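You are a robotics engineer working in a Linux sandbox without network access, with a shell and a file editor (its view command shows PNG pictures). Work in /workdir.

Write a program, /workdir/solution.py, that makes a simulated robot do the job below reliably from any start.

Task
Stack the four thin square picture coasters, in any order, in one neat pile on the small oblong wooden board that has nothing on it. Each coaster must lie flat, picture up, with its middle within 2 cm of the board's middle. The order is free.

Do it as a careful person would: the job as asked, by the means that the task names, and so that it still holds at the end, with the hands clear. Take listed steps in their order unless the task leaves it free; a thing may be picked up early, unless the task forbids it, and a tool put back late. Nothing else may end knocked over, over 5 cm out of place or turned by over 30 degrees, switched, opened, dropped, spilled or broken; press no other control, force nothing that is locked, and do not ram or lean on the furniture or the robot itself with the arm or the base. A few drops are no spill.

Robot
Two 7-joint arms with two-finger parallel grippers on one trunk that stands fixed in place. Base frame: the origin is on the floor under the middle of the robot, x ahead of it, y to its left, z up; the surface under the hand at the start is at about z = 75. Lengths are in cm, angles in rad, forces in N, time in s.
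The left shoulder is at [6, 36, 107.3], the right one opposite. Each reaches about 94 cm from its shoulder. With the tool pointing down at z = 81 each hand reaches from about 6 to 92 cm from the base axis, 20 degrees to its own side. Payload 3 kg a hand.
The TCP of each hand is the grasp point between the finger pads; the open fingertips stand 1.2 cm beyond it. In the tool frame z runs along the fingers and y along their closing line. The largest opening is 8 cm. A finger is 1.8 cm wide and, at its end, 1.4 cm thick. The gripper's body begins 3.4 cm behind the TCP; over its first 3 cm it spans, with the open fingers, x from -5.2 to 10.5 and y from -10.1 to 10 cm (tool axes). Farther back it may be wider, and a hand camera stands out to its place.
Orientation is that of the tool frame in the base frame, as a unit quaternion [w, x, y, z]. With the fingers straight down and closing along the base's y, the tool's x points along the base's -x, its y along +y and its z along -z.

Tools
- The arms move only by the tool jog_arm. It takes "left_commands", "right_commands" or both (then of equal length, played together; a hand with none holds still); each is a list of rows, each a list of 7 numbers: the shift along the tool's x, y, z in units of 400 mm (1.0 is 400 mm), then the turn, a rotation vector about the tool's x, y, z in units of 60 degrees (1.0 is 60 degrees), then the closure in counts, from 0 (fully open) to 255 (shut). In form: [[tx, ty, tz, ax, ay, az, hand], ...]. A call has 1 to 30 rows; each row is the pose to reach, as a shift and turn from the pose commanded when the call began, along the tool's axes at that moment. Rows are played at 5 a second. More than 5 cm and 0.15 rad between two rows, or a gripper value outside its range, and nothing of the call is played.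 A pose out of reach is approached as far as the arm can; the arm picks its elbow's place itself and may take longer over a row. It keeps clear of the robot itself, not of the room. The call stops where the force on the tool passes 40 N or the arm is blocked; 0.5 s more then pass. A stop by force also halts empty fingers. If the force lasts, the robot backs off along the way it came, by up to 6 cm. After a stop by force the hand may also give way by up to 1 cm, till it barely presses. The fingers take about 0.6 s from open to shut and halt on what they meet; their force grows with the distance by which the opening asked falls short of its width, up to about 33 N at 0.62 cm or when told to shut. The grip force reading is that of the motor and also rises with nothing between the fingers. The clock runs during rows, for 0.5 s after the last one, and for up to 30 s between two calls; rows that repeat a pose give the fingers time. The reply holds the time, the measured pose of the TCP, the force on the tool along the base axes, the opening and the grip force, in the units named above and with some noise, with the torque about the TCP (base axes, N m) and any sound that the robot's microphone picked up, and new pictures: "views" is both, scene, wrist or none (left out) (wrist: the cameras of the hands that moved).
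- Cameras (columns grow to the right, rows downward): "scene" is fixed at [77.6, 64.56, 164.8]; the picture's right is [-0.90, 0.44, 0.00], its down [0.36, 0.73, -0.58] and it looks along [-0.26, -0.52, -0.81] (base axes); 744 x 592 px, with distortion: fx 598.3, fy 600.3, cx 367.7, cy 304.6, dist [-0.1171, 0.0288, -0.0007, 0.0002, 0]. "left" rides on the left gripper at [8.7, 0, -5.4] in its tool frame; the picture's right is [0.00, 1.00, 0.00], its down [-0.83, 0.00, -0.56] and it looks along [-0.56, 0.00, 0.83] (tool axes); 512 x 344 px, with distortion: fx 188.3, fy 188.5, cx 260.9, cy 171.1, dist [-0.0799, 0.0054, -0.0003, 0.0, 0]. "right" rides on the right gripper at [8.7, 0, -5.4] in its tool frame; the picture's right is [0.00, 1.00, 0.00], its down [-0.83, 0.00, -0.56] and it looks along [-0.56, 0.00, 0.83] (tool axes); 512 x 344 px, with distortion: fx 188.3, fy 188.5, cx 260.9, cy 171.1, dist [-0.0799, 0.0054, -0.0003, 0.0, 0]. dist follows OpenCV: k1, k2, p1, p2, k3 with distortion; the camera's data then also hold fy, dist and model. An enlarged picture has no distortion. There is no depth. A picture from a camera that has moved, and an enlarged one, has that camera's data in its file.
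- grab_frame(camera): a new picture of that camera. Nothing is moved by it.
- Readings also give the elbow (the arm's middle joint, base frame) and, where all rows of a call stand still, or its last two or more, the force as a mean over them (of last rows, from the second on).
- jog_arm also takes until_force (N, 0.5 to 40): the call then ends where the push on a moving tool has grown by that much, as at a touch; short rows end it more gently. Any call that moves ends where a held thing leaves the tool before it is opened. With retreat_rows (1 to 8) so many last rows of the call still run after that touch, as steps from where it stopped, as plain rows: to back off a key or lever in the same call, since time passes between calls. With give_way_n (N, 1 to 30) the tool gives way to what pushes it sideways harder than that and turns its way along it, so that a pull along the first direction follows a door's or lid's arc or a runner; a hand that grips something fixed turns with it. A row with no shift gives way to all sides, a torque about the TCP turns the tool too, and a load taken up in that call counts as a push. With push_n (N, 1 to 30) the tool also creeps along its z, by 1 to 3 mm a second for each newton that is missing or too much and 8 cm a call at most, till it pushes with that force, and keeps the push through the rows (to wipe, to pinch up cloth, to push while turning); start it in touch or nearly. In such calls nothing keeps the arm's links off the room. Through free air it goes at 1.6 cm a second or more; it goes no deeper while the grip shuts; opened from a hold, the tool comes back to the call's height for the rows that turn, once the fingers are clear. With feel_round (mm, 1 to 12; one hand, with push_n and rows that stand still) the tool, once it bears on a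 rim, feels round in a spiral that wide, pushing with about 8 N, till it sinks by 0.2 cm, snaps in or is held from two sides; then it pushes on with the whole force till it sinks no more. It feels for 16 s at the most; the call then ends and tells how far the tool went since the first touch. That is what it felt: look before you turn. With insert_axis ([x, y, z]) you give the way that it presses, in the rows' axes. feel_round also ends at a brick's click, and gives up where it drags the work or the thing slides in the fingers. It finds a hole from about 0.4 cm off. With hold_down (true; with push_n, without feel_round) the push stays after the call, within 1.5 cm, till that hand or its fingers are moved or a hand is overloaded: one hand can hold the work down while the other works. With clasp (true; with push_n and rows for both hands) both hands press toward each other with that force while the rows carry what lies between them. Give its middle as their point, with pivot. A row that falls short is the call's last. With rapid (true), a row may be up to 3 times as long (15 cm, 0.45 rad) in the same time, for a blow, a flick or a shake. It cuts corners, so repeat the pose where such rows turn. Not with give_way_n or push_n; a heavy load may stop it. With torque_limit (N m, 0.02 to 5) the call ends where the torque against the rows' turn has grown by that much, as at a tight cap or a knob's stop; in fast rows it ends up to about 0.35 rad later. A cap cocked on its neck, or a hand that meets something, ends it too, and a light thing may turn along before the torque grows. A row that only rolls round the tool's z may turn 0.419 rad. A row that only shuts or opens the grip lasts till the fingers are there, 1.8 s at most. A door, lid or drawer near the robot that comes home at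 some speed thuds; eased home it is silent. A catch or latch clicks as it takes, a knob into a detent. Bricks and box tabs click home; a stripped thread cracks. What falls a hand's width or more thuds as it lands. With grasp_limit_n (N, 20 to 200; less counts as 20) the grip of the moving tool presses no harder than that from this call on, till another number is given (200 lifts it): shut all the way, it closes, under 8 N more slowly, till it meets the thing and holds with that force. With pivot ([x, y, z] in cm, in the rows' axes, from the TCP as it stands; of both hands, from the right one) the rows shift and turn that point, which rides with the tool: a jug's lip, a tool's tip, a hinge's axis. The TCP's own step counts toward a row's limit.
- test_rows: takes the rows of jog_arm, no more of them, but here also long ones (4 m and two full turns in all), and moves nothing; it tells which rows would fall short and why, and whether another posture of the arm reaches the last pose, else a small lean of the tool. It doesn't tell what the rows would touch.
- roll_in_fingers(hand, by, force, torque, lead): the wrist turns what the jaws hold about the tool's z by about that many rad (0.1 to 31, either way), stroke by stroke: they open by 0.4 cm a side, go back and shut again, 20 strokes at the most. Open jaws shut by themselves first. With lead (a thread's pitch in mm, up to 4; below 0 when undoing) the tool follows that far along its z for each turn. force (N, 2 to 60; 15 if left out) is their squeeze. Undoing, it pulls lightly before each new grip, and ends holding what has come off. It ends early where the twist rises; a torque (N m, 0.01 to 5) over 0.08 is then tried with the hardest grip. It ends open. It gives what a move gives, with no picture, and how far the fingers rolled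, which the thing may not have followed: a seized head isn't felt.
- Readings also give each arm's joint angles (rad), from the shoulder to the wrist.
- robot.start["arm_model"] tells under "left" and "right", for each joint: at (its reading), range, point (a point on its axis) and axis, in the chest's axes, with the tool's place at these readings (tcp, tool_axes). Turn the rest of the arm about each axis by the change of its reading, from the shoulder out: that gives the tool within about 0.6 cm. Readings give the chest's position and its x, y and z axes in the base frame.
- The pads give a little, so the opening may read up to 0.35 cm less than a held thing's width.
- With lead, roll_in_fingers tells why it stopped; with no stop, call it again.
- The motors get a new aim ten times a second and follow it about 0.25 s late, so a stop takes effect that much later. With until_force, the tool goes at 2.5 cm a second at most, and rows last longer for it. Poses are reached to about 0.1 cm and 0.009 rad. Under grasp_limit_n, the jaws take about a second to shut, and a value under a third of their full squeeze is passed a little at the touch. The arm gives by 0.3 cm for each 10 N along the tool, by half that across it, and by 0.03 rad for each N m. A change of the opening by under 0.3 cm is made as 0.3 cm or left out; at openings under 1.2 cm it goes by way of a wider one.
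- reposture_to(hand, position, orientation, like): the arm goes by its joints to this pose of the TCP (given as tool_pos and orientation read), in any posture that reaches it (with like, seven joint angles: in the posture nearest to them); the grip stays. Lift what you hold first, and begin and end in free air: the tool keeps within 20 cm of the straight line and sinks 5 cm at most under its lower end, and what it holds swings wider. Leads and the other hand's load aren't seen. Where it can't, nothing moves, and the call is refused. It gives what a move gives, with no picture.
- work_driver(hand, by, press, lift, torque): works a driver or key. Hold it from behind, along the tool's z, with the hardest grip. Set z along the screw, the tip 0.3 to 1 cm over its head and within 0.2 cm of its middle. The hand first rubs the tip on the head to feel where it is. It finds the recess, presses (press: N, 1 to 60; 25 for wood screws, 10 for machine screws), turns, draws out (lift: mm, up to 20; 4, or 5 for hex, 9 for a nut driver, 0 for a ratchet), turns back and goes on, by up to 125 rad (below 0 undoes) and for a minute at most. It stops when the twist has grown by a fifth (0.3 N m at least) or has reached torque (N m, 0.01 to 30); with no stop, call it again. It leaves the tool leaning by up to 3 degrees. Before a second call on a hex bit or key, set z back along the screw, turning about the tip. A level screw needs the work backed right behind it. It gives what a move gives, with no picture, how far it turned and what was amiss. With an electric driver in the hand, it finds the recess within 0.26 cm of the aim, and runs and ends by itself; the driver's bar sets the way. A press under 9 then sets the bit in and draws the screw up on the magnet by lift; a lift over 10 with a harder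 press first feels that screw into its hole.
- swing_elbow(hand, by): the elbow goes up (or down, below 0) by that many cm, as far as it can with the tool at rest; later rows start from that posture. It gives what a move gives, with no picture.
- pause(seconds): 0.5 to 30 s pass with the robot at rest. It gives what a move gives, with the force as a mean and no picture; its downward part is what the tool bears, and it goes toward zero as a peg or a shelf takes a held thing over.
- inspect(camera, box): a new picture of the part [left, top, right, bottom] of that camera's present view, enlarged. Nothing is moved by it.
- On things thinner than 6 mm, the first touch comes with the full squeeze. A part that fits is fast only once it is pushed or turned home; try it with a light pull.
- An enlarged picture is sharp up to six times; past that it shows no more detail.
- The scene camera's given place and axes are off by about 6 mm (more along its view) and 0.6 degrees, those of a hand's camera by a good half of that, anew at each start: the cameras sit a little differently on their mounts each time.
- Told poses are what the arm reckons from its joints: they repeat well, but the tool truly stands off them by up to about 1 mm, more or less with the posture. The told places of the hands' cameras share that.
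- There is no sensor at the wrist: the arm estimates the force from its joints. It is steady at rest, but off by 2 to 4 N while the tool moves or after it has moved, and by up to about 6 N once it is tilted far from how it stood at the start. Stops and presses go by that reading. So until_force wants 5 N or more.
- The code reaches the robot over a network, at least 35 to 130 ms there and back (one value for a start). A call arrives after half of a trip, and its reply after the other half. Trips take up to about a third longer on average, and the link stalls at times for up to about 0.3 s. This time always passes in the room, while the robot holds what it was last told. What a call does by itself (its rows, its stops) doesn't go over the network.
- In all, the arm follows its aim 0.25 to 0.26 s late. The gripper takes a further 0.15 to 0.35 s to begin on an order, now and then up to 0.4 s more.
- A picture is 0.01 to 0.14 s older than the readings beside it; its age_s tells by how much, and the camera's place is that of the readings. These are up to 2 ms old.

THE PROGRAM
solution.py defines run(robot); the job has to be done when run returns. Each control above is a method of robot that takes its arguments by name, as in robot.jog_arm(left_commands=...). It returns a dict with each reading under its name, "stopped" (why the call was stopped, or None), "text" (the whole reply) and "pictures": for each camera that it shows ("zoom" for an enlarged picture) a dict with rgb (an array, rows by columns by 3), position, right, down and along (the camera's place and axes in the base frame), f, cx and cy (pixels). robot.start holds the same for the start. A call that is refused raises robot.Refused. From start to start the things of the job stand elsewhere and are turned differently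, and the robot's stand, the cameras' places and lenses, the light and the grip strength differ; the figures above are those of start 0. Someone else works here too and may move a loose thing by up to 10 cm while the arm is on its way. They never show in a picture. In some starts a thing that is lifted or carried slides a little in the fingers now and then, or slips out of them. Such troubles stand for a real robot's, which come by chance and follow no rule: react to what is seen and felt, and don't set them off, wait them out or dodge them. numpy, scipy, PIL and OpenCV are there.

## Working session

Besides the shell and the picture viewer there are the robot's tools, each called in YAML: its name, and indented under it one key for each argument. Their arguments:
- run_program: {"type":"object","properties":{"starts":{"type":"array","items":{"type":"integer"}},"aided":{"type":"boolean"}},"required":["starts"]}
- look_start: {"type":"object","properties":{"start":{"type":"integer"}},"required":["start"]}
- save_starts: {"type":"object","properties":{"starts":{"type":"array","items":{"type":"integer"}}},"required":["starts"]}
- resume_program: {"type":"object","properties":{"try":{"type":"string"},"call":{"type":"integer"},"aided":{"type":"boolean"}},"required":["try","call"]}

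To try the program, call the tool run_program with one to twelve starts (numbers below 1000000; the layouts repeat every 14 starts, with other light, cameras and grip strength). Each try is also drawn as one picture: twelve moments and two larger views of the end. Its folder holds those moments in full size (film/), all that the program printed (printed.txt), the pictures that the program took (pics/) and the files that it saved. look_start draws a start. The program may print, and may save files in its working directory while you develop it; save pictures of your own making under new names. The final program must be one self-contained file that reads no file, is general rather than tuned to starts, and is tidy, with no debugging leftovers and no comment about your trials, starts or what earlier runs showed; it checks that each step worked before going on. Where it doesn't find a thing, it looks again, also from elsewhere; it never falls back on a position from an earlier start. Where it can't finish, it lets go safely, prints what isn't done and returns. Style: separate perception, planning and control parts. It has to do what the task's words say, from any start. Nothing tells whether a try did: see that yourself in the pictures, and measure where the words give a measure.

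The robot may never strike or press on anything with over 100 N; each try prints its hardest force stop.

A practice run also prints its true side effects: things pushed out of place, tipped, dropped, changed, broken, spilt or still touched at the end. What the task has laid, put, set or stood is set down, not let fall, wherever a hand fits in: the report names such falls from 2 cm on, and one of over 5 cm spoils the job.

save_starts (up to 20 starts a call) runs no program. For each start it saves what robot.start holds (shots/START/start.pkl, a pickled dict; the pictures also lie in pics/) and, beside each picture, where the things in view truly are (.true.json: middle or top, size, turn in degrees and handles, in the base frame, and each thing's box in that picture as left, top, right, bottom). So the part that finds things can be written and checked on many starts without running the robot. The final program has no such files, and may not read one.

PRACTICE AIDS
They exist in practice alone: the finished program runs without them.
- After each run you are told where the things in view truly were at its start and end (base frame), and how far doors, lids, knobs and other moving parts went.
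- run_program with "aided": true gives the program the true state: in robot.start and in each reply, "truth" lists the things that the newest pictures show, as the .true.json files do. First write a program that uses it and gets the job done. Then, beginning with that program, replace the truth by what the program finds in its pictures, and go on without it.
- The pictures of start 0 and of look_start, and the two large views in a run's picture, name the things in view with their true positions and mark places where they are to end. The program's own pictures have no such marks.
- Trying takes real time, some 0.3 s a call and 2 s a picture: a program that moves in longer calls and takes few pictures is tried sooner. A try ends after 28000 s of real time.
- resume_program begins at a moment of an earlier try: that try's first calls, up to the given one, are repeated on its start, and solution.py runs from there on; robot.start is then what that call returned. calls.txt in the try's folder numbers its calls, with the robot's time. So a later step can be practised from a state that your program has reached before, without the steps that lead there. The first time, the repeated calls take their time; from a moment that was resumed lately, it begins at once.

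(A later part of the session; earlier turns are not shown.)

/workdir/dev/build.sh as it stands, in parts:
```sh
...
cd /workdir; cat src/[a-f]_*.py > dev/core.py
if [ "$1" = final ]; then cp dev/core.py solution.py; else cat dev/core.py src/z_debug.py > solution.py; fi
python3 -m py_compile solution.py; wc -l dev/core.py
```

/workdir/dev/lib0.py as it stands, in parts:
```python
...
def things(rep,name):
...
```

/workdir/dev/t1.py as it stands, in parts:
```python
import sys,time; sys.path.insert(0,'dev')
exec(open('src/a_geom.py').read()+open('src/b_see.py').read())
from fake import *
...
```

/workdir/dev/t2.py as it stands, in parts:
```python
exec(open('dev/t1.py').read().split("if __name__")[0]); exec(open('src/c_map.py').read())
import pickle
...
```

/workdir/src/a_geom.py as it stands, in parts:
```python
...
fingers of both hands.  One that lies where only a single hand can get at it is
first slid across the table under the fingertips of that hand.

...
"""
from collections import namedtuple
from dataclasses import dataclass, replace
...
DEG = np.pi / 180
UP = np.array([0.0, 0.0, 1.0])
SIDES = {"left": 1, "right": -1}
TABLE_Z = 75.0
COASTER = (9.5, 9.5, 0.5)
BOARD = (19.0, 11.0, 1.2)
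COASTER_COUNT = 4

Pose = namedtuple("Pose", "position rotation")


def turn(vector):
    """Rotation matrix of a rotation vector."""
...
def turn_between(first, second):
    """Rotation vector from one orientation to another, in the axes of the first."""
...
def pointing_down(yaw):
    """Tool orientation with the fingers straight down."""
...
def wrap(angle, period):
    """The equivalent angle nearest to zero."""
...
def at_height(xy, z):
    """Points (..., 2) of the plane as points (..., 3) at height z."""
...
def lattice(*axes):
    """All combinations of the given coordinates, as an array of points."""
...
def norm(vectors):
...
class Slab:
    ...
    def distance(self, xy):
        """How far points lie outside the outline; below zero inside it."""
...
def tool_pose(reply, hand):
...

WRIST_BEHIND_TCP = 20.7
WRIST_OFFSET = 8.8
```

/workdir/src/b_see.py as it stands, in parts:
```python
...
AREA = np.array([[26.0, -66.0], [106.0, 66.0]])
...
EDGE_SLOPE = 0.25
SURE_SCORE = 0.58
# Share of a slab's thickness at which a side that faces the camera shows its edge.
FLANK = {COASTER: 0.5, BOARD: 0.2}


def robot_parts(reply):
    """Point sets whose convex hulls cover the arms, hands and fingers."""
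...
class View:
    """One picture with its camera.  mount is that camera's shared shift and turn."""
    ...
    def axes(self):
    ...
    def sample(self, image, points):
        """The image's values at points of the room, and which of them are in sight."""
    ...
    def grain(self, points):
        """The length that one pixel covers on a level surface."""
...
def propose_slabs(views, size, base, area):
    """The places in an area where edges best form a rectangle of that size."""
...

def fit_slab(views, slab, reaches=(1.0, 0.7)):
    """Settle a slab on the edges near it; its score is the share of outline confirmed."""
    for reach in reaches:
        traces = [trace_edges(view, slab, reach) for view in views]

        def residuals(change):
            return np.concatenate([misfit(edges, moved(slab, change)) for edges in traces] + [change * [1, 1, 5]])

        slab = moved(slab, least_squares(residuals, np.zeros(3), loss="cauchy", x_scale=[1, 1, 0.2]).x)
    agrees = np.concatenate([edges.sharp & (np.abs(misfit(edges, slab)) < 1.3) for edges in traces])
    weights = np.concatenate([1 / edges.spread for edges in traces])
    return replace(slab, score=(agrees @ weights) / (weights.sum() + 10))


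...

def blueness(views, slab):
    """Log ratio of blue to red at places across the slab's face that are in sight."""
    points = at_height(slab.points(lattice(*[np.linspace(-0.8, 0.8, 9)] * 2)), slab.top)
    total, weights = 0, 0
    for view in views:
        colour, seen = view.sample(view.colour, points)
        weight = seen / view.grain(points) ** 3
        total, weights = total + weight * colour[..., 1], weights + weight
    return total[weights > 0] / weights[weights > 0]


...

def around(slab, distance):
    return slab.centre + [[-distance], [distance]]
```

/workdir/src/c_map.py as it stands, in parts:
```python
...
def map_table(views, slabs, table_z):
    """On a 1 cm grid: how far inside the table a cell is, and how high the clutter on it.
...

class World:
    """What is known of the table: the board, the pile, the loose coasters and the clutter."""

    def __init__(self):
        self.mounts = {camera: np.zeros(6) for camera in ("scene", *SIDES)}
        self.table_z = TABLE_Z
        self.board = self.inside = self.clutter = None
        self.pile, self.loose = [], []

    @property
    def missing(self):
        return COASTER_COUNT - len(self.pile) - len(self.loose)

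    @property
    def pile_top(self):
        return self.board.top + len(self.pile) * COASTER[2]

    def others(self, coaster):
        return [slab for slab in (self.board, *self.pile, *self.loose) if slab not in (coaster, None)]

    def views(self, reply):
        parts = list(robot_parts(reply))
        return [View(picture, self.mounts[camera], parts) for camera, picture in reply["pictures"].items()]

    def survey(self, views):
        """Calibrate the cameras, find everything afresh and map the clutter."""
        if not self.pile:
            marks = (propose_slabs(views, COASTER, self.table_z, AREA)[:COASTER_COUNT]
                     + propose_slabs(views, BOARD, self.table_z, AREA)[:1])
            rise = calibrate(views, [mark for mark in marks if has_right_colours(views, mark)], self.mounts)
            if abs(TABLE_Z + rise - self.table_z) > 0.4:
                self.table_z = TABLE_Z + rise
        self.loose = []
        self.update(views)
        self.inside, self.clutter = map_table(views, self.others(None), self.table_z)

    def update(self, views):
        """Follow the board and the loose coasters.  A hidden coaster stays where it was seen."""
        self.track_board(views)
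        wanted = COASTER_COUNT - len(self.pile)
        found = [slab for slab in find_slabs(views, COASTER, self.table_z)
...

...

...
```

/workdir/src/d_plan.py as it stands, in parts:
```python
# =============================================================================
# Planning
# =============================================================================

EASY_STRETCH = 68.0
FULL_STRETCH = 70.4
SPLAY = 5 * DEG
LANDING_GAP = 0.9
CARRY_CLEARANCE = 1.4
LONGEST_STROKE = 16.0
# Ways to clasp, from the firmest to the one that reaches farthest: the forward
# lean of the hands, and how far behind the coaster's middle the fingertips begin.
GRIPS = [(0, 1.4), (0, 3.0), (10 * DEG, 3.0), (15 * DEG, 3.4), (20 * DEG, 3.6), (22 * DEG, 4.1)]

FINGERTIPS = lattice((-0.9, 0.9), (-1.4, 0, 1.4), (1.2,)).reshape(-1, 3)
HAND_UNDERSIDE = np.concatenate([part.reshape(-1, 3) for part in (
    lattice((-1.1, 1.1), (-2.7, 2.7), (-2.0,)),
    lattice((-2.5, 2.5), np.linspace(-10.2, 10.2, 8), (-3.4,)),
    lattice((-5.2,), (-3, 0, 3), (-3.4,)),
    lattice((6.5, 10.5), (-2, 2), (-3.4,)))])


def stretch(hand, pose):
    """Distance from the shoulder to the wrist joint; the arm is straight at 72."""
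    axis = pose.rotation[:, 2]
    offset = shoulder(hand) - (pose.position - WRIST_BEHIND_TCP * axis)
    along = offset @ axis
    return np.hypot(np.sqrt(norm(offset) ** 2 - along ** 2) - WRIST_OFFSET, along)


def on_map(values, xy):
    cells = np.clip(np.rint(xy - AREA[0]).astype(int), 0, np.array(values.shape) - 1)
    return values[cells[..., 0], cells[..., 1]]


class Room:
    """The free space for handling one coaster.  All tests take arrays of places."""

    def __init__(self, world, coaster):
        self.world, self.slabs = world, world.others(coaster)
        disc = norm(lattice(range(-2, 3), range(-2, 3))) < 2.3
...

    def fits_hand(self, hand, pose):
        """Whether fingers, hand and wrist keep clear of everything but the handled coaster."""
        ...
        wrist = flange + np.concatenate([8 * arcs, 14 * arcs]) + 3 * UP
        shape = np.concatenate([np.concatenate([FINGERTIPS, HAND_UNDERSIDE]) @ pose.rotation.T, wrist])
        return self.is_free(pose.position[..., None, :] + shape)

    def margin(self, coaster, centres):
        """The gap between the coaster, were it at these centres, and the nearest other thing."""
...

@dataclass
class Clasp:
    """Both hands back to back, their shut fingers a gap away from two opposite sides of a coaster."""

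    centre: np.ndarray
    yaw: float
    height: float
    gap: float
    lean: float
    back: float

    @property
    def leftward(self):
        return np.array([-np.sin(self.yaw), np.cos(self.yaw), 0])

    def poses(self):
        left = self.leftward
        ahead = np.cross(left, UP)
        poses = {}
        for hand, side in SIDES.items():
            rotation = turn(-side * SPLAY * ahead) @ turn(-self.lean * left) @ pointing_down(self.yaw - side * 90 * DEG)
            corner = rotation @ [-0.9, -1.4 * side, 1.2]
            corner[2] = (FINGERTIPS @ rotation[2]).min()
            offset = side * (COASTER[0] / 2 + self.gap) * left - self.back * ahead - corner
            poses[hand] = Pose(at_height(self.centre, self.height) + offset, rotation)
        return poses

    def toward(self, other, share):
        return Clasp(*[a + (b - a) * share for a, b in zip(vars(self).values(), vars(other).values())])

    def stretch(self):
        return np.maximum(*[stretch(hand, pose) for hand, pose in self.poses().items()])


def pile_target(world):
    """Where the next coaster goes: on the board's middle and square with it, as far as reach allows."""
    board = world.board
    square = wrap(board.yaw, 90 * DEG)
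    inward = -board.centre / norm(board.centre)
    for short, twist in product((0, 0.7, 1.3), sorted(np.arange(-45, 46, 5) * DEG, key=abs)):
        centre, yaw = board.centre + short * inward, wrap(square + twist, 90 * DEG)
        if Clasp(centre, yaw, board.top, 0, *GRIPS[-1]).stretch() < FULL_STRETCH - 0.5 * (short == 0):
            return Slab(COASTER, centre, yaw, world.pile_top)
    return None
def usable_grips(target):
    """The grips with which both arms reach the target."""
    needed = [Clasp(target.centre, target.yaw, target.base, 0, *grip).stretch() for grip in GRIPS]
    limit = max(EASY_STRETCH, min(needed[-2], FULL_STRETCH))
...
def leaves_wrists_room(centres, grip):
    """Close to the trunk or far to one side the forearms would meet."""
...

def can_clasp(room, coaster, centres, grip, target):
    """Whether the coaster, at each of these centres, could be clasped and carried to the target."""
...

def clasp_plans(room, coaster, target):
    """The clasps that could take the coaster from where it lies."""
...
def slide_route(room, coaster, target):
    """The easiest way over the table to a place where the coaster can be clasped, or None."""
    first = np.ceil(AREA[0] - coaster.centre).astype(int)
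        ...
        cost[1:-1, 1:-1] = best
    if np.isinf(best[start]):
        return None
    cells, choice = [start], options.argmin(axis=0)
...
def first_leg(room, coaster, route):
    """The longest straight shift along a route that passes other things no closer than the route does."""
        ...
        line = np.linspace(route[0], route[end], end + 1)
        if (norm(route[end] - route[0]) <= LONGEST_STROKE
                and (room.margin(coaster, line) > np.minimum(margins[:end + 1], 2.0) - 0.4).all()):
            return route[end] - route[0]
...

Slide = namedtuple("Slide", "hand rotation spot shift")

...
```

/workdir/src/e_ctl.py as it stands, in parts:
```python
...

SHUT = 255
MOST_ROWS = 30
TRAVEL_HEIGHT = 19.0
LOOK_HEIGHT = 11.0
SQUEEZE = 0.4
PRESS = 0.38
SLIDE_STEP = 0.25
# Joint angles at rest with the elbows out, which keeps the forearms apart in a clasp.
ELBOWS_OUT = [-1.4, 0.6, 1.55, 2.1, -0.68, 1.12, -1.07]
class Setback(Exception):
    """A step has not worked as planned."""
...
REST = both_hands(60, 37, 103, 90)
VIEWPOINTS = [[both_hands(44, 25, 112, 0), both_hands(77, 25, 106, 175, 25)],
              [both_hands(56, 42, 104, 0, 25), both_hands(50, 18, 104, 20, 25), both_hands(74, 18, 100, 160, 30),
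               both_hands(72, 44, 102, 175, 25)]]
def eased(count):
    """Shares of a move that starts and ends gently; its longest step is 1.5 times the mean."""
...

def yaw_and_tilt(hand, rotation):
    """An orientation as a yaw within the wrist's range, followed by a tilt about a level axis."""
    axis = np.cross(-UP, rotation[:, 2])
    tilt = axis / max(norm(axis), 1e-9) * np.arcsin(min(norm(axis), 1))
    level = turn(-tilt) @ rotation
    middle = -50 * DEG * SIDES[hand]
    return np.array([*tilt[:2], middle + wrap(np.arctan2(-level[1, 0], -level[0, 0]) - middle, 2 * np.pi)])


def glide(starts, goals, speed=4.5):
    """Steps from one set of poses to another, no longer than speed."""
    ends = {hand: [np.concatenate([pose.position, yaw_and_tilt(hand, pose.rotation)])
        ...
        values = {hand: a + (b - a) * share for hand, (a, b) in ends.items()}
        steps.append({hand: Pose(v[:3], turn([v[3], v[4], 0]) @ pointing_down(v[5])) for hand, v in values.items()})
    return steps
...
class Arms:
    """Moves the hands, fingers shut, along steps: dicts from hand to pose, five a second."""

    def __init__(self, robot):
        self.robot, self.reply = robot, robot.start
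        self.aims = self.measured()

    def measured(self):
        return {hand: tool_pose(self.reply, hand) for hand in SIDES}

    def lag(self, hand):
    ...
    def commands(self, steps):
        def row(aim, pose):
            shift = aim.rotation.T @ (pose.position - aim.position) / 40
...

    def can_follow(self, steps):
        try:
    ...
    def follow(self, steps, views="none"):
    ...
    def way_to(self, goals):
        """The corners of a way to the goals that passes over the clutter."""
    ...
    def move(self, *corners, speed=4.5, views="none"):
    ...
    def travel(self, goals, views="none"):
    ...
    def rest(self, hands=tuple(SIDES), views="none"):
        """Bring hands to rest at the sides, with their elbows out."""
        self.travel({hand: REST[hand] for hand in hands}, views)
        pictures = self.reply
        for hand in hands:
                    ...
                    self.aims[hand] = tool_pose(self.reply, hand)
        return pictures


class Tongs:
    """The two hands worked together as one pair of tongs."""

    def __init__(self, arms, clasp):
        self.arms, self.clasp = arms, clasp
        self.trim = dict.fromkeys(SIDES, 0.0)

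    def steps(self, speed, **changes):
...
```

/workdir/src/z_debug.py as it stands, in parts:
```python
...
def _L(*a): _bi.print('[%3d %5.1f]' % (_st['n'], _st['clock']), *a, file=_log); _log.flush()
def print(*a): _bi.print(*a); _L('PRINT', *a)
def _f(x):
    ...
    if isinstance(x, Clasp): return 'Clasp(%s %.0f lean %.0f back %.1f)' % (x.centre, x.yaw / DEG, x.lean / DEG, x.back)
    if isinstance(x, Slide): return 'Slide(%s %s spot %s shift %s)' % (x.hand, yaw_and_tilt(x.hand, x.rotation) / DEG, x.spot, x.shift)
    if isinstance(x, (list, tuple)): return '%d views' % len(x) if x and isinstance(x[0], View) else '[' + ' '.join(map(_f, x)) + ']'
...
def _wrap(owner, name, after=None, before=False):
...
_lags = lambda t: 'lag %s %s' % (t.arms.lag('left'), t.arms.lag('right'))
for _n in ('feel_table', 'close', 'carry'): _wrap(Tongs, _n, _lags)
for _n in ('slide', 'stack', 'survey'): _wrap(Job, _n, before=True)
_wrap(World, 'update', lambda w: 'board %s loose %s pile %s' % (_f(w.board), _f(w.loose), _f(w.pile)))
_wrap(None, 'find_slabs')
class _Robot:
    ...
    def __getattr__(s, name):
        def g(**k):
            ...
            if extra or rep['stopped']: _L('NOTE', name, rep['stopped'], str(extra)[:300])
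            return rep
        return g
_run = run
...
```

```bash
cd /workdir && cp -r src src_v1 && python3 - <<'EOF'
import re
def sub(path, old, new):
    s=open(path).read(); assert s.count(old)==1,(path,old,s.count(old)); open(path,'w').write(s.replace(old,new))
def cut(path, start, end, new):
    s=open(path).read(); a=s.index(start); b=s.index(end,a) if end else len(s); open(path,'w').write(s[:a]+new+s[b:])

# ---- geometry
sub('src/a_geom.py','from collections import namedtuple','from collections import Counter, namedtuple')
sub('src/a_geom.py','''first slid across the table under the fingertips of that hand.''','''first pushed or dragged across the table by that hand.''')
sub('src/a_geom.py','''COASTER_COUNT = 4
''','''COASTER_COUNT = 4
WRIST_BEHIND_TCP = 20.7
WRIST_OFFSET = 8.8
''')
sub('src/a_geom.py','''107.3])


WRIST_BEHIND_TCP = 20.7
WRIST_OFFSET = 8.8
''','''107.3])


def yaw_and_tilt(hand, rotation):
    """An orientation as a yaw within the wrist's range, followed by a tilt about a level axis."""
    axis = np.cross(-UP, rotation[:, 2])
    tilt = axis / max(norm(axis), 1e-9) * np.arcsin(min(norm(axis), 1))
    level = turn(-tilt) @ rotation
    middle = -50 * DEG * SIDES[hand]
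    return np.array([middle + wrap(np.arctan2(-level[1, 0], -level[0, 0]) - middle, 2 * np.pi), *tilt[:2]])
''')

# ---- seeing
sub('src/b_see.py','''SURE_SCORE = 0.58
''','''SURE_SCORE = 0.58
PILE_TOLERANCE = 1.6
# How far from the expected outline edges are sought, round by round; on the pile they lie close together.
WIDE, NARROW = (1.0, 0.7), (0.5, 0.4)
''')
sub('src/b_see.py','def fit_slab(views, slab, reaches=(1.0, 0.7)):','def fit_slab(views, slab, reaches=WIDE):')
cut('src/b_see.py','def blueness','def around','''def blueness(views, slab, lengthwise=np.linspace(-0.8, 0.8, 9)):
    """Log ratio of blue to red at places across the slab's face that are in sight."""
    points = at_height(slab.points(lattice(lengthwise, np.linspace(-0.8, 0.8, 9))), slab.top)
    total, weights = 0, 0
    for view in views:
        colour, seen = view.sample(view.colour, points)
        weight = seen / view.grain(points) ** 3
        total, weights = total + weight * colour[..., 1], weights + weight
    return total[weights > 0] / weights[weights > 0]


def has_right_colours(views, slab):
    """A coaster's picture is much bluer than wood; the ends of the board are pale wood."""
    if slab.size == COASTER:
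        values = blueness(views, slab)
        return len(values) > 9 and np.percentile(values, 70) > -0.3
    values = blueness(views, slab, (-0.88, -0.76, 0.76, 0.88))
    return len(values) > 9 and -1.0 < np.median(values) < -0.3 and np.ptp(np.percentile(values, [15, 85])) < 0.35


def confirm(views, slab, reaches=WIDE):
    """The slab, measured anew, if it is seen about where it was; else None."""
    fitted = fit_slab(views, slab, reaches)
    return fitted if fitted.score > SURE_SCORE and has_right_colours(views, fitted) else None


def find_slabs(views, size, base, area=AREA, reaches=WIDE):
    """All slabs of one kind in an area, the clearest first."""
    confirmed = filter(None, (confirm(views, slab, reaches) for slab in propose_slabs(views, size, base, area)))
    slabs = []
    for slab in sorted(confirmed, key=lambda slab: -slab.score):
        if all(norm(slab.centre - other.centre) > 0.7 * size[1] for other in slabs):
            slabs.append(slab)
    return slabs


''')

cut('src/c_map.py','class World',None,'''class World:
    """What is known of the table: the board, the pile, the loose coasters and the clutter."""

    def __init__(self):
        self.mounts = {camera: np.zeros(6) for camera in ("scene", *SIDES)}
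        self.table_z = TABLE_Z
        self.board = self.inside = self.clutter = None
        self.pile, self.loose = [], []

    @property
    def missing(self):
        return COASTER_COUNT - len(self.pile) - len(self.loose)

    @property
    def pile_top(self):
        return self.board.top + len(self.pile) * COASTER[2]

    @property
    def strays(self):
        """Coasters that lie on the board or the pile, but not as they should."""
        return [coaster for coaster in self.loose if coaster.base > self.table_z + 0.1]

    def others(self, coaster):
        return [slab for slab in (self.board, *self.pile, *self.loose) if slab not in (coaster, None)]

    def views(self, reply):
        parts = list(robot_parts(reply))
        return [View(picture, self.mounts[camera], parts) for camera, picture in reply["pictures"].items()]

    def calibrate(self, views):
        """Calibrate the cameras on the board and the coasters, while all of them lie on the table."""
        marks = (propose_slabs(views, COASTER, self.table_z, AREA)[:COASTER_COUNT]
                 + propose_slabs(views, BOARD, self.table_z, AREA)[:1])
        rise = calibrate(views, [mark for mark in marks if has_right_colours(views, mark)], self.mounts)
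        self.table_z = TABLE_Z + rise * (abs(rise) > 0.4)

    def survey(self, views):
        """Find the board and the loose coasters afresh, and map the clutter."""
        self.loose = []
        self.update(views)
        self.inside, self.clutter = map_table(views, self.others(None), self.table_z)

    def update(self, views):
        """Follow the board, the pile and the loose coasters.  A hidden coaster stays where it was seen."""
        self.track_pile(views)
        found = [slab for slab in find_slabs(views, COASTER, self.table_z)
                 if self.board is None or self.board.distance(slab.centre) > 3]
        unseen = [old for old in self.loose if all(norm(old.centre - new.centre) > 8 for new in found)]
        self.loose = (found + unseen)[:COASTER_COUNT - len(self.pile)]

    def track_board(self, views):
        """Look for the board; returns how far it has gone, or None if it is not seen.  The pile rides with it."""
        old = self.board
        if old is None:
            boards = find_slabs(views, BOARD, self.table_z)
            self.board = min(boards, key=lambda board: np.std(blueness(views, board)), default=None)
            return self.board and 0.0
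        new = confirm(views, old) or next(iter(find_slabs(views, BOARD, self.table_z, around(old, 13))), None)
        if new is None or norm(new.centre - old.centre) < 0.5:
            return new and 0.0
        new.yaw = old.yaw + wrap(new.yaw - old.yaw, np.pi)
        for slab in self.pile + self.strays:
            slab.centre = new.centre + (slab.centre - old.centre) @ old.axes.T @ new.axes
            slab.yaw += new.yaw - old.yaw
        self.board = new
        return norm(new.centre - old.centre)

    def on_board(self, views, base):
        """The coaster that is seen at that height over the board, in a list of one or none."""
        return find_slabs(views, COASTER, base, around(self.board, 7), NARROW)[:1]

    def track_pile(self, views):
        """Tells whether the top coaster is seen on the board's middle; one seen off it is loose again."""
        if self.track_board(views) is None or not self.pile:
            return False
        for top in self.on_board(views, self.pile[-1].base):
            self.pile.pop()
            centred = norm(top.centre - self.board.centre) < PILE_TOLERANCE
            (self.pile if centred else self.loose).append(top)
            return centred
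        return False

    def track_coaster(self, views, coaster):
        """Look for a loose coaster near its last place; returns how far it has gone, or None if it is not seen."""
        found = [slab for slab in find_slabs(views, COASTER, coaster.base, around(coaster, 13),
                                             NARROW if coaster in self.strays else WIDE)
                 if all(other.distance(slab.centre) > 2 or other.top < slab.top for other in self.others(coaster))]
        if not found:
            return None
        shift = norm(found[0].centre - coaster.centre)
        coaster.centre, coaster.yaw = found[0].centre, found[0].yaw
        return shift


''')

# ---- planning
p='src/d_plan.py'
cut(p,'EASY_STRETCH','# Ways to clasp','''# Distances from the shoulder to the wrist joint; the arm is straight at 72.
FOLDED, LEAST_STRETCH, EASY_STRETCH, FULL_STRETCH = 24.0, 38.0, 68.0, 70.4
SPLAY = 5 * DEG
LANDING_GAP = 0.9
CARRY_CLEARANCE = 1.5
LOOK_HEIGHT = 11.0
CLOSE_LOOK_HEIGHT = 4.5
PUSH_OPENING = 4.0
''')
cut(p,'FINGERTIPS = ','def stretch','''
def fingertips(opening=0.0):
    """Points on the ends of the fingers, in the tool frame."""
    return lattice((-0.9, 0.9), np.outer((-1, 1), opening / 2 + np.array([0, 0.7, 1.4])).ravel(), (1.2,)).reshape(-1, 3)


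def hand_underside(opening):
    """Points on the fingers, the gripper's body and the camera, in the tool frame."""
    return np.concatenate([part.reshape(-1, 3) for part in (
        fingertips(opening),
        lattice((-1.1, 1.1), (-2.7 - opening / 2, 2.7 + opening / 2), (-2.0,)),
        lattice((-2.5, 2.5), np.linspace(-10.2, 10.2, 8), (-3.4,)),
        lattice((-5.2,), (-3, 0, 3), (-3.4,)),
        lattice((6.5, 10.5), (-2, 2), (-3.4,)))])


''')
sub(p,'''wrist joint; the arm is straight at 72."""''','''wrist joint."""''')
sub(p,'def fits_hand(self, hand, pose):','def fits_hand(self, hand, pose, opening=0.0):')
sub(p,'np.concatenate([FINGERTIPS, HAND_UNDERSIDE]) @','hand_underside(opening) @')
sub(p,'(FINGERTIPS @ rotation[2])','(fingertips() @ rotation[2])')
sub(p,'''    def stretch(self):
        return np.maximum(*[stretch(hand, pose) for hand, pose in self.poses().items()])
''','''    def carried_to(self, target):
        """The clasps along the way from here to just over the target."""
        lifted = replace(self, height=max(target.base, self.height) + CARRY_CLEARANCE, gap=0)
        over = replace(lifted, centre=target.centre, yaw=target.yaw)
        return [lifted.toward(over, share) for share in np.linspace(0, 1, 10)]

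    def stretches(self):
        return np.array([stretch(hand, pose) for hand, pose in self.poses().items()])
''')
sub(p,'product((0, 0.7, 1.3),','product((0, 0.6, 1.2),')
sub(p,'*GRIPS[-1]).stretch() <','*GRIPS[-1]).stretches().max() <')
sub(p,'*grip).stretch() for','*grip).stretches().max() for')
cut(p,'def can_clasp','def clasp_plans','''def has_room(room, clasps):
    """Whether both hands, and the coaster between them, keep clear of other things."""
    tests = [room.fits_hand(hand, pose) for clasp in clasps for hand, pose in clasp.poses().items()]
    return np.all(tests + [on_map(room.to_clutter, clasp.centre) > 7.5 for clasp in clasps], axis=0)


def can_clasp(room, coaster, centres, grip, target):
    """Whether the coaster, at each of these centres, could be clasped and carried to the target."""
    pick = Clasp(centres, wrap(coaster.yaw, 90 * DEG), coaster.base, LANDING_GAP, *grip)
    stretches = pick.stretches()
    good = leaves_wrists_room(centres, grip) & (stretches.min(axis=0) > LEAST_STRETCH)
    good &= stretches.max(axis=0) < (FULL_STRETCH if coaster in room.world.strays else EASY_STRETCH)
    for pose in pick.poses().values():
        good &= on_map(room.world.inside, pose.position[..., :2]) > 2.5
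    pick = replace(pick, centre=centres[good])
    landing = [replace(pick, height=coaster.base + 0.45, gap=gap) for gap in (LANDING_GAP, 0)]
    good[good] = has_room(room, landing + pick.carried_to(target))
    return good


''')
sub(p,'''        if (norm(route[end] - route[0]) <= LONGEST_STROKE
                and (room.margin(coaster, line) > np.minimum(margins[:end + 1], 2.0) - 0.4).all()):''','''        if (room.margin(coaster, line) > np.minimum(margins[:end + 1], 2.0) - 0.4).all():''')
cut(p,'Slide = namedtuple',None,'''@dataclass
class Stroke:
    """A straight move of one hand that slides a coaster by shift.

    Open fingers push the coaster from behind; shut ones press on it and drag it.  The hand
    looks from over a spot of the coaster, and its fingers go from spot + begin to spot + end.
    """

    hand: str
    rotation: np.ndarray
    opening: float
    shift: np.ndarray
    spot: np.ndarray
    begin: np.ndarray
    end: np.ndarray

    def poses(self, centre, height):
        """The hand with the lowest part of its fingertips at that height, over the spot of a coaster at centre."""
        tips = fingertips(self.opening) @ self.rotation.T
        lowest = tips[tips[:, 2] < tips[:, 2].min() + 0.01].mean(axis=0)
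        return {self.hand: Pose(at_height(centre + self.spot, height) - lowest, self.rotation)}

    def surface(self, coaster):
        """The height of what lies under the fingertips."""
        return coaster.base if self.opening else coaster.top


def pushes(room, coaster, shift):
    """Strokes, each with a cost, that have a finger on either side of the line through the coaster's middle."""
    ahead = shift / norm(shift)
    across = 0.6 * PUSH_OPENING * np.array([-ahead[1], ahead[0]])
    backward = -np.arange(0, 14, 0.1)[:, None] * ahead

    def behind(offsets, gap):
        """The least move back that takes points on the coaster that far out of it."""
        return backward[np.argmax(coaster.distance(coaster.centre + offsets + backward[:, None]).min(axis=1) > gap)]

    chord = 2 * across + behind(across, 0) - behind(-across, 0)
    for hand, sense in product(SIDES, (1, -1)):
        rotation = pointing_down(np.arctan2(-sense * chord[0], sense * chord[1]))
        tips = (fingertips(PUSH_OPENING) @ rotation.T)[:, :2]
        yield 0, Stroke(hand, rotation, PUSH_OPENING, shift, np.zeros((1, 2)),
                        behind(tips, LANDING_GAP), shift + behind(tips, 0))


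def drags(room, coaster, shift):
    """Strokes, each with a cost for every spot, in which an edge of the fingertips grips the coaster's face."""
    tilts = {(0, 20): 0, (0, 30): 0.2, (14, 14): 0.8, (-14, 14): 0.8, (0, 12): 1, (15, 0): 1.5, (-15, 0): 1.5,
             (0, -14): 1.5}
    spots = coaster.points(lattice(*[(-0.7, -0.35, 0, 0.35, 0.7)] * 2).reshape(-1, 2))
    spots = spots[on_map(room.world.inside, spots) > 3] - coaster.centre
    for (hand, side), yaw, tilt in product(SIDES.items(), range(-195, 91, 15), tilts):
        rotation = pointing_down(side * yaw * DEG) @ turn(np.array([*tilt, 0]) * DEG)
        yield (tilts[tilt] + 0.12 * norm(spots + 0.07 * shift) ** 2,
               Stroke(hand, rotation, 0.0, shift, spots, np.zeros(2), 1.1 * shift))


def effort(room, coaster, stroke, aim):
    """How awkward a stroke is at each of its spots; infinite where the hand has no room or no reach."""
    side = SIDES[stroke.hand]
    places = coaster.centre + np.array([(0, 0), *np.linspace(stroke.begin, stroke.end, 12), stroke.shift])
    heights = np.array([coaster.base + CLOSE_LOOK_HEIGHT, *[stroke.surface(coaster)] * 12, coaster.base + LOOK_HEIGHT])
    yaw = side * yaw_and_tilt(stroke.hand, stroke.rotation)[0] / DEG
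    if (side * places[:, 1] < -10).any() or not -196 < yaw < 91:
        return np.inf
    pose = stroke.poses(places[:, None], heights[:, None])[stroke.hand]
    reach = stretch(stroke.hand, pose)
    good = room.fits_hand(stroke.hand, pose, stroke.opening) & (reach > FOLDED) & (reach < FULL_STRETCH - 0.7)
    cost = 0.5 * norm(turn_between(aim.rotation, stroke.rotation)) + max(yaw, 0) / 45
    return np.where(good.all(axis=0), cost + 0.3 * np.maximum(reach.max(axis=0) - 66, 0), np.inf)


def stroke_plans(room, coaster, shift, aims):
    """Ways for one hand to slide the coaster by that shift, or a part of it; the handiest first."""
    for kind, longest in (pushes, 30), (pushes, 12), (drags, 16), (pushes, 4), (drags, 4):
        plans = []
        for costs, stroke in kind(room, coaster, shift * min(1, longest / norm(shift))):
            costs = costs + effort(room, coaster, stroke, aims[stroke.hand])
            if np.isfinite(costs).any():
                plans.append((costs.min(), replace(stroke, spot=stroke.spot[costs.argmin()])))
        yield from [stroke for _, stroke in sorted(plans, key=lambda plan: plan[0])[:12]]


def next_steps(world, aims):
    """Coasters, each with a clasp or a stroke for it; the most useful step first.  Strays go before all else."""
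    target = pile_target(world)
    if target is None:
        return
    coasters = sorted(world.strays or world.loose, key=lambda coaster: norm(coaster.centre - target.centre))
    rooms = {coaster: Room(world, coaster) for coaster in coasters}
    for coaster, room in rooms.items():
        for clasp in clasp_plans(room, coaster, target):
            yield coaster, clasp
    routes = {coaster: slide_route(room, coaster, target) for coaster, room in rooms.items()}
    for coaster, route in sorted(routes.items(), key=lambda item: len(item[1])):
        if len(route):
            for stroke in stroke_plans(rooms[coaster], coaster, first_leg(rooms[coaster], coaster, route), aims):
                yield coaster, stroke


''')
sub(p,'''can be clasped, or None."""''','''can be clasped; empty if there is none."""''')
sub(p,'''    if np.isinf(best[start]):
        return None''','''    if np.isinf(best[start]):
        return []''')
sub(p,'''    board = world.board
    square''','''    board = world.board
    if board is None:
        return None
    square''')

# ---- control
p='src/e_ctl.py'
cut(p,'SHUT = 255','# Joint angles','''MOST_ROWS = 30
TRAVEL_HEIGHT = 19.0
# The arms give like springs, so forces are set by aiming this far into a surface.
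TOUCH, PRESS, SQUEEZE = 0.22, 0.25, 0.4
''')
cut(p,'def yaw_and_tilt','def glide','')
sub(p,'turn([v[3], v[4], 0]) @ pointing_down(v[5])','turn([v[4], v[5], 0]) @ pointing_down(v[3])')
sub(p,'''    """Moves the hands, fingers shut, along''','''    """Moves the hands along''')
sub(p,'''        self.aims = self.measured()

    def measured(self):
        return {hand: tool_pose(self.reply, hand) for hand in SIDES}
''','''        self.aims = {hand: tool_pose(self.reply, hand) for hand in SIDES}
        self.openings = dict.fromkeys(SIDES, 0.0)
''')
cut(p,'        def row(aim, pose):','    def can_follow','''        def row(hand, pose):
            aim = self.aims[hand]
            shift = aim.rotation.T @ (pose.position - aim.position) / 40
            twist = turn_between(aim.rotation, pose.rotation) / (60 * DEG)
            return [*shift.tolist(), *twist.tolist(), round(255 * (1 - self.openings[hand] / 8))]

        return {hand + "_commands": [row(hand, step[hand]) for step in steps] for hand in steps[0]}

''')
sub(p,'''        self.travel({hand: REST[hand] for hand in hands}, views)
''','''        self.openings.update(dict.fromkeys(hands, 0.0))
        self.travel({hand: REST[hand] for hand in hands}, views)
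''')
cut(p,'class Tongs',None,'''def run_stroke(arms, stroke, coaster):
    """Touch down, slide the coaster, and rise to look at it."""

    def at(offset, height):
        return stroke.poses(coaster.centre + offset, height)

    surface = stroke.surface(coaster)
    above, near = at(stroke.begin, coaster.top + 1.3), at(stroke.begin, surface + 0.35)
    arms.follow(glide(arms.aims, above, 3.0) + glide(above, near, 1.0)
                + glide(near, at(stroke.begin, surface - TOUCH), 0.18))
    lag = arms.lag(stroke.hand)[2]
    if lag > TOUCH + 0.25:
        raise Setback("a fingertip stands on something")
    if lag > 0.06:
        surface += lag - TOUCH
    elif not stroke.opening:
        raise Setback("the fingertips do not meet the coaster")
    height = surface + 0.14 if stroke.opening else surface - PRESS
    first, last = at(stroke.begin, height), at(stroke.end, height)
    if stroke.opening:
        steps = [first] + glide(first, last, 1.0)
    else:
        steps = [at(offset, height) for offset in np.linspace(stroke.begin, stroke.end, int(4 * norm(stroke.end)) + 2)]
    lifted = at(stroke.end, coaster.top + 1.3)
    arms.follow(steps + [last] + glide(last, lifted, 0.8) + glide(lifted, at(stroke.shift, coaster.base + LOOK_HEIGHT)),
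                views="wrist")


class Tongs:
    """The two hands worked together as one pair of tongs."""

    def __init__(self, arms, clasp):
        self.arms, self.clasp = arms, clasp
        self.trim = dict.fromkeys(SIDES, 0.0)

    def steps(self, speed, **changes):
        """Steps to a changed clasp, which counts as the present one from here on."""
        old, new = self.clasp, replace(self.clasp, **changes)
        length = max(norm(a.position - b.position) for a, b in zip(old.poses().values(), new.poses().values()))
        count = int(1.5 * max(length / speed, abs(new.yaw - old.yaw) / 0.07)) + 1
        self.clasp = new
        return [{hand: Pose(position + self.trim[hand] * UP, rotation)
                 for hand, (position, rotation) in old.toward(new, share).poses().items()} for share in eased(count)]

    def feel_table(self, table_z):
        """Touch the table with both hands, to learn at what height each of them meets it."""
        for depth in TOUCH * np.arange(1, 4):
            self.arms.follow(self.steps(1.0, height=table_z + 0.55 - depth) + self.steps(0.15, height=table_z - depth))
            lags = {hand: self.arms.lag(hand)[2] for hand in SIDES}
            if abs(lags["left"] - lags["right"]) > 0.25 or max(lags.values()) > TOUCH + 0.35:
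                raise Setback("a fingertip stands on something")
            if min(lags.values()) > 0.06:
                self.trim = {hand: lag - depth for hand, lag in lags.items()}
                return
        raise Setback("the fingertips do not meet the table")

    def hold(self, steps, views="none"):
        """Follow steps after which the coaster has to be between the hands."""
        self.arms.follow(steps, views)
        if (self.arms.lag("left") - self.arms.lag("right")) @ self.clasp.leftward < 0.5 * SQUEEZE:
            raise Setback("there is nothing between the hands")

    def close(self, base):
        self.hold(self.steps(0.5, height=base + 0.13) + self.steps(0.3, gap=-SQUEEZE))

    def carry(self, place, height, views="none"):
        self.hold(self.steps(0.8, height=height) + self.steps(1.6, centre=place.centre, yaw=place.yaw), views)

    def set_down(self, base):
        """Lower the coaster, let go of it and rise to look at it."""
        self.hold(self.steps(0.4, height=base + 0.18))
        self.arms.follow(self.steps(0.4, gap=0.7) + self.steps(1.5, height=base + 2)
                         + self.steps(3.0, height=base + LOOK_HEIGHT, gap=3), views="wrist")


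''')
sub(p,'''        return pictures

''','''        return pictures

    def let_go(self):
        """Take the hands a little apart, if they stand as in a clasp."""
        apart = self.aims["left"].position - self.aims["right"].position
        if norm(apart) < 12.5:
            self.move({hand: Pose(position + SIDES[hand] * apart / norm(apart), rotation)
                       for hand, (position, rotation) in self.aims.items()}, speed=0.5)

''')

open('src/f_job.py','w').write('''# =============================================================================
# The job
# =============================================================================

MOST_STEPS = 50
MOST_SURVEYS = 4
MOST_ATTEMPTS = 2


class Job:
    """Looks, picks the next step, does it and checks it, until the pile stands."""

    def __init__(self, robot):
        self.robot, self.arms, self.world = robot, Arms(robot), World()
        self.attempts = Counter()
        self.surveys = 0
        self.carrying = False

    def seen(self):
        return self.world.views(self.arms.reply)

    def survey(self):
        """Look over the whole table; from further places too, if anything stays unfound."""
        world, views = self.world, self.seen()
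        self.surveys += 1
        for viewpoints in VIEWPOINTS:
            for poses in viewpoints:
                self.arms.travel(poses, views="wrist")
                views += self.seen()
            views += world.views(self.arms.rest(views="both"))
            if not self.attempts:
                world.calibrate(views)
            world.survey(views)
            if world.board and not world.missing:
                return

    def look_again(self):
        """Clear the hands away and see how everything lies now."""
        world = self.world
        self.arms.let_go()
        views = world.views(self.arms.rest(views="both"))
        world.update(views)
        if self.carrying and world.missing:
            world.loose += world.on_board(views, world.pile_top)
        self.carrying = False

    def check_place(self, coaster, tolerance=1.0):
        """Measure the coaster in the latest pictures; it has to be about where it is expected."""
        shift = self.world.track_coaster(self.seen(), coaster)
        if shift is None:
            self.world.loose.remove(coaster)
            raise Setback("a coaster is not seen where it is expected")
        if shift > tolerance:
            raise Setback("a coaster lies %.1f cm from where it is expected" % shift)

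    def slide(self, coaster, stroke):
        """Push or drag the coaster over the table."""
        arms, hand = self.arms, stroke.hand
        arms.openings[hand] = stroke.opening
        arms.travel(stroke.poses(coaster.centre, coaster.base + LOOK_HEIGHT), views="wrist")
        self.check_place(coaster)
        arms.move(stroke.poses(coaster.centre, coaster.base + CLOSE_LOOK_HEIGHT), speed=3.0, views="wrist")
        self.check_place(coaster)
        run_stroke(arms, stroke, coaster)
        coaster.centre = coaster.centre + stroke.shift
        self.check_place(coaster, 0.6 * norm(stroke.shift) + 0.5)

    def pick_up(self, coaster, clasp):
        """Come down on both sides of the coaster and clasp it; returns the tongs that hold it."""
        arms, world = self.arms, self.world
        tongs = Tongs(arms, replace(clasp, height=coaster.base + LOOK_HEIGHT, gap=3))

        def on_coaster():
            return dict(centre=coaster.centre, yaw=clasp.yaw + wrap(coaster.yaw - clasp.yaw, 90 * DEG))

        arms.travel(tongs.clasp.poses(), views="wrist")
        self.check_place(coaster)
        arms.follow(tongs.steps(3.0, height=coaster.base + CLOSE_LOOK_HEIGHT, gap=LANDING_GAP, **on_coaster()), "wrist")
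        self.check_place(coaster)
        if not arms.can_follow(self.stacking_way(clasp, pile_target(world))):
            raise Setback("the arms could not carry the coaster in their present posture")
        arms.follow(tongs.steps(2.0, height=coaster.base + 2, **on_coaster()))
        if coaster not in world.strays:
            tongs.feel_table(coaster.base)
        world.loose.remove(coaster)
        tongs.close(coaster.base)
        return tongs

    def bring_over_board(self, tongs):
        """Carry the coaster over the board's middle, wherever that is now; returns its place there, or None."""
        world = self.world
        target = pile_target(world)
        for _ in range(4):
            tongs.carry(target, target.base + CARRY_CLEARANCE, views="both")
            if world.track_board(self.seen()) == 0:
                return target
            lowered, target = replace(tongs.clasp, height=target.base), pile_target(world)
            if not (target and has_room(Room(world, None), lowered.carried_to(target))
                    and self.arms.can_follow(self.stacking_way(lowered, target))):
                break
        return None

    def stack(self, coaster, clasp):
        """Lay the coaster on the pile, or back in its place if that cannot be done."""
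        tongs = self.pick_up(coaster, clasp)
        self.carrying, origin = True, tongs.clasp
        target = self.bring_over_board(tongs)
        if target is None:
            tongs.carry(origin, tongs.clasp.height)
            tongs.set_down(coaster.base)
            self.world.loose.append(coaster)
            raise Setback("the board is not where it was")
        tongs.set_down(target.base)
        self.carrying = False
        self.world.pile.append(target)
        if not self.world.track_pile(self.seen()):
            raise Setback("the coaster is not seen on the middle of the board")
        self.look_again()

    @staticmethod
    def stacking_way(clasp, target):
        """The main poses of laying a clasped coaster on the target, for a test of reach."""
        carried = clasp.carried_to(target)
        ends = [replace(carried[-1], height=target.base + rise, gap=gap) for rise, gap in ((0, -SQUEEZE), (LOOK_HEIGHT, 3))]
        return [station.poses() for station in (clasp, *carried, *ends)]

    def is_in_reach(self, coaster, plan):
        """Bring to rest the hands that the plan wants there, and test its poses from that posture."""
        arms, is_clasp = self.arms, isinstance(plan, Clasp)
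        away = [hand for hand in SIDES
                if (is_clasp or hand != plan.hand) and norm(arms.aims[hand].position - REST[hand].position) > 1]
        if away:
            arms.rest(away)
        if is_clasp:
            hover = replace(plan, height=plan.height + LOOK_HEIGHT, gap=3)
            return arms.can_follow(arms.way_to(hover.poses()) + self.stacking_way(plan, pile_target(self.world)))
        start, over, down = arms.way_to(plan.poses(coaster.centre, coaster.base))
        ends = [plan.poses(coaster.centre + offset, coaster.base) for offset in (plan.begin, plan.end)]
        return arms.can_follow([start, *glide(start, over)[3::4], over, down, *ends])

    def step(self):
        """Do the best step that has not been tried in vain; tells whether there was one."""
        for coaster, plan in next_steps(self.world, self.arms.aims):
            if isinstance(plan, Clasp):
                act, manner = self.stack, (plan.lean, plan.back)
            else:
                act, manner = self.slide, (plan.hand, plan.opening, *np.rint(2 * plan.rotation[:, 0]))
            attempt = len(self.world.pile), *np.rint(coaster.centre / 3), manner
            if self.attempts[attempt] < MOST_ATTEMPTS and self.is_in_reach(coaster, plan):
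                self.attempts[attempt] += 1
                act(coaster, plan)
                return True
        return False

    def run(self):
        world, unsettled = self.world, False
        for count in range(MOST_STEPS + 1):
            try:
                if unsettled or count == MOST_STEPS:
                    self.look_again()
                    unsettled = False
                if len(world.pile) == COASTER_COUNT or count == MOST_STEPS:
                    break
                if world.clutter is None or not self.step():
                    if self.surveys == MOST_SURVEYS:
                        self.look_again()
                        break
                    self.survey()
            except (Setback, self.robot.Refused) as setback:
                print("Setback:", setback)
                unsettled = True
        self.report()

    def report(self):
        world = self.world
        print("%d of %d coasters are stacked on the board." % (len(world.pile), COASTER_COUNT))
        if pile_target(world) is None and len(world.pile) < COASTER_COUNT:
            print("Not done: the board is %s." % ("out of reach" if world.board else "not found"))
        for coaster in world.loose:
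            print("Not done: the coaster at x = %.0f, y = %.0f." % tuple(coaster.centre))
        if world.missing:
            print("Not done: %d not found." % world.missing)


def run(robot):
    Job(robot).run()
''')
p='src/z_debug.py'
sub(p,"""    if isinstance(x, Slide): return 'Slide(%s %s spot %s shift %s)' % (x.hand,""","""    if isinstance(x, Tongs): return ''
    if isinstance(x, Stroke): return '%s(%s %s spot %s shift %s)' % ('Push' if x.opening else 'Drag', x.hand,""")
sub(p,"""for _n in ('feel_table', 'close', 'carry'): _wrap(Tongs, _n, _lags)""","""for _n in ('feel_table', 'close', 'carry'): _wrap(Tongs, _n, _lags)
_wrap(World, 'track_board', lambda w: _f(w.board))
_wrap(World, 'track_coaster')""")
sub(p,"""            return rep
""","""            if rep.get('truth'):
                t = rep['truth']; t = t.get('things', t) if isinstance(t, dict) else t
                _L('  TRUTH', ' '.join('%s%s y%.0f t%.0f' % (x['name'][0], x['centre'], wrap(x['yaw'], 90), x['tilt']) for x in t if x['name'] in ('coaster', 'fruit board')))
            return rep
""")
EOF
sh dev/build.sh; cat dev/t4.py; cat dev/t1.py
```

```text
1216 dev/core.py
import sys,time,pickle,os; sys.path.insert(0,'dev')
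from core import *
from fake import *
np.set_printoptions(precision=1,suppress=True,linewidth=200)
def worlds():
    if not os.path.exists('dev/worlds.pkl'):
        W={}
        for d in sorted(glob.glob('runs/007_*')):
            reps,truth,_=load007(d); w=World(); w.survey([v for r in reps[:4] for v in w.views(r)]); W[int(d[-2:])%14]=w
        pickle.dump(W,open('dev/worlds.pkl','wb'))
    return pickle.load(open('dev/worlds.pkl','rb'))
def simulate(w,P=print):
    aims=dict(REST)
    for it in range(30):
        if not w.loose: return True
        t0=time.time(); target=pile_target(w)
        if target is None: P('  NO TARGET'); return False
        rooms=[(Room(w,c),c) for c in w.loose]; rooms.sort(key=lambda p:norm(p[1].centre-target.centre))
        got=next(((c,cl) for r,c in rooms for cl in clasp_plans(r,c,target)),None)
        if got:
            c,cl=got; P('  clasp',c.centre,round(cl.yaw/DEG),'lean',round(cl.lean/DEG),cl.back,'->',target.centre,round(target.yaw/DEG)); w.loose.remove(c); w.pile.append(target); aims=dict(REST); continue
        routes=[(slide_route(r,c,target),r,c) for r,c in rooms]; t1=time.time()
        got=next(((c,s,ro) for ro,r,c in sorted((r for r in routes if r[0] is not None),key=lambda r:len(r[0])) for s in slide_plans(r,c,first_leg(r,c,ro),aims)),None)
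        if not got: P('  STUCK',[(c.centre,ro is not None) for ro,r,c in routes]); return False
        c,s,ro=got; P('  slide',c.centre,s.hand,yaw_and_tilt(s.hand,s.rotation)/DEG,'spot',s.spot,'shift',s.shift,'goal',ro[-1],'%.1f %.1f'%(t1-t0,time.time()-t1))
        c.centre=c.centre+s.shift*0.95; aims=dict(REST); aims[s.hand]=pressing(s,c.centre,86)
    return False
if __name__=='__main__':
    for k,w in sorted(worlds().items()):
        print('L',k,w.board.centre,w.missing); simulate(w)
import sys,time; sys.path.insert(0,'dev')
exec(open('src/a_geom.py').read()+open('src/b_see.py').read())
from fake import *
np.set_printoptions(precision=2,suppress=True,linewidth=200)
def err(s,truth):
    name='coaster' if s.size==COASTER else 'fruit board'
    t=min([t for t in truth if t['name']==name],key=lambda t:norm(s.centre-t['centre'][:2]))
    return np.r_[s.centre-t['centre'][:2],wrap(s.yaw/DEG-t['yaw'],90)]
if __name__=='__main__':
  for d in sorted(glob.glob('runs/007_*')):
    reps,truth,_=load007(d); t0=time.time()
    mounts={k:np.zeros(6) for k in('scene','left','right')}
    views=[View(p,mounts[k],list(robot_parts(r))) for r in reps[:4] for k,p in r['pictures'].items() if k!='scene' or r is reps[1]]
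    cs=propose_slabs(views,COASTER,75,AREA); bs=propose_slabs(views,BOARD,75,AREA); t1=time.time()
    print(d,'C',np.array([c.score for c in cs]),'B',np.array([c.score for c in bs]))
    rise=calibrate(views,cs[:4]+bs[:1],mounts); t2=time.time()
    print('  rise %.2f'%rise,'t %.1f %.1f'%(t1-t0,t2-t1),[np.r_[m[:3],m[3:]/DEG] for m in mounts.values()])
    for c in cs[:6]+bs[:2]:
        f=fit_slab(views,c); b=blueness(views,f)
        print('   ',f.size[0],f.centre,'%.2f'%f.score,err(f,truth),np.percentile(b,[5,50,95]))
```

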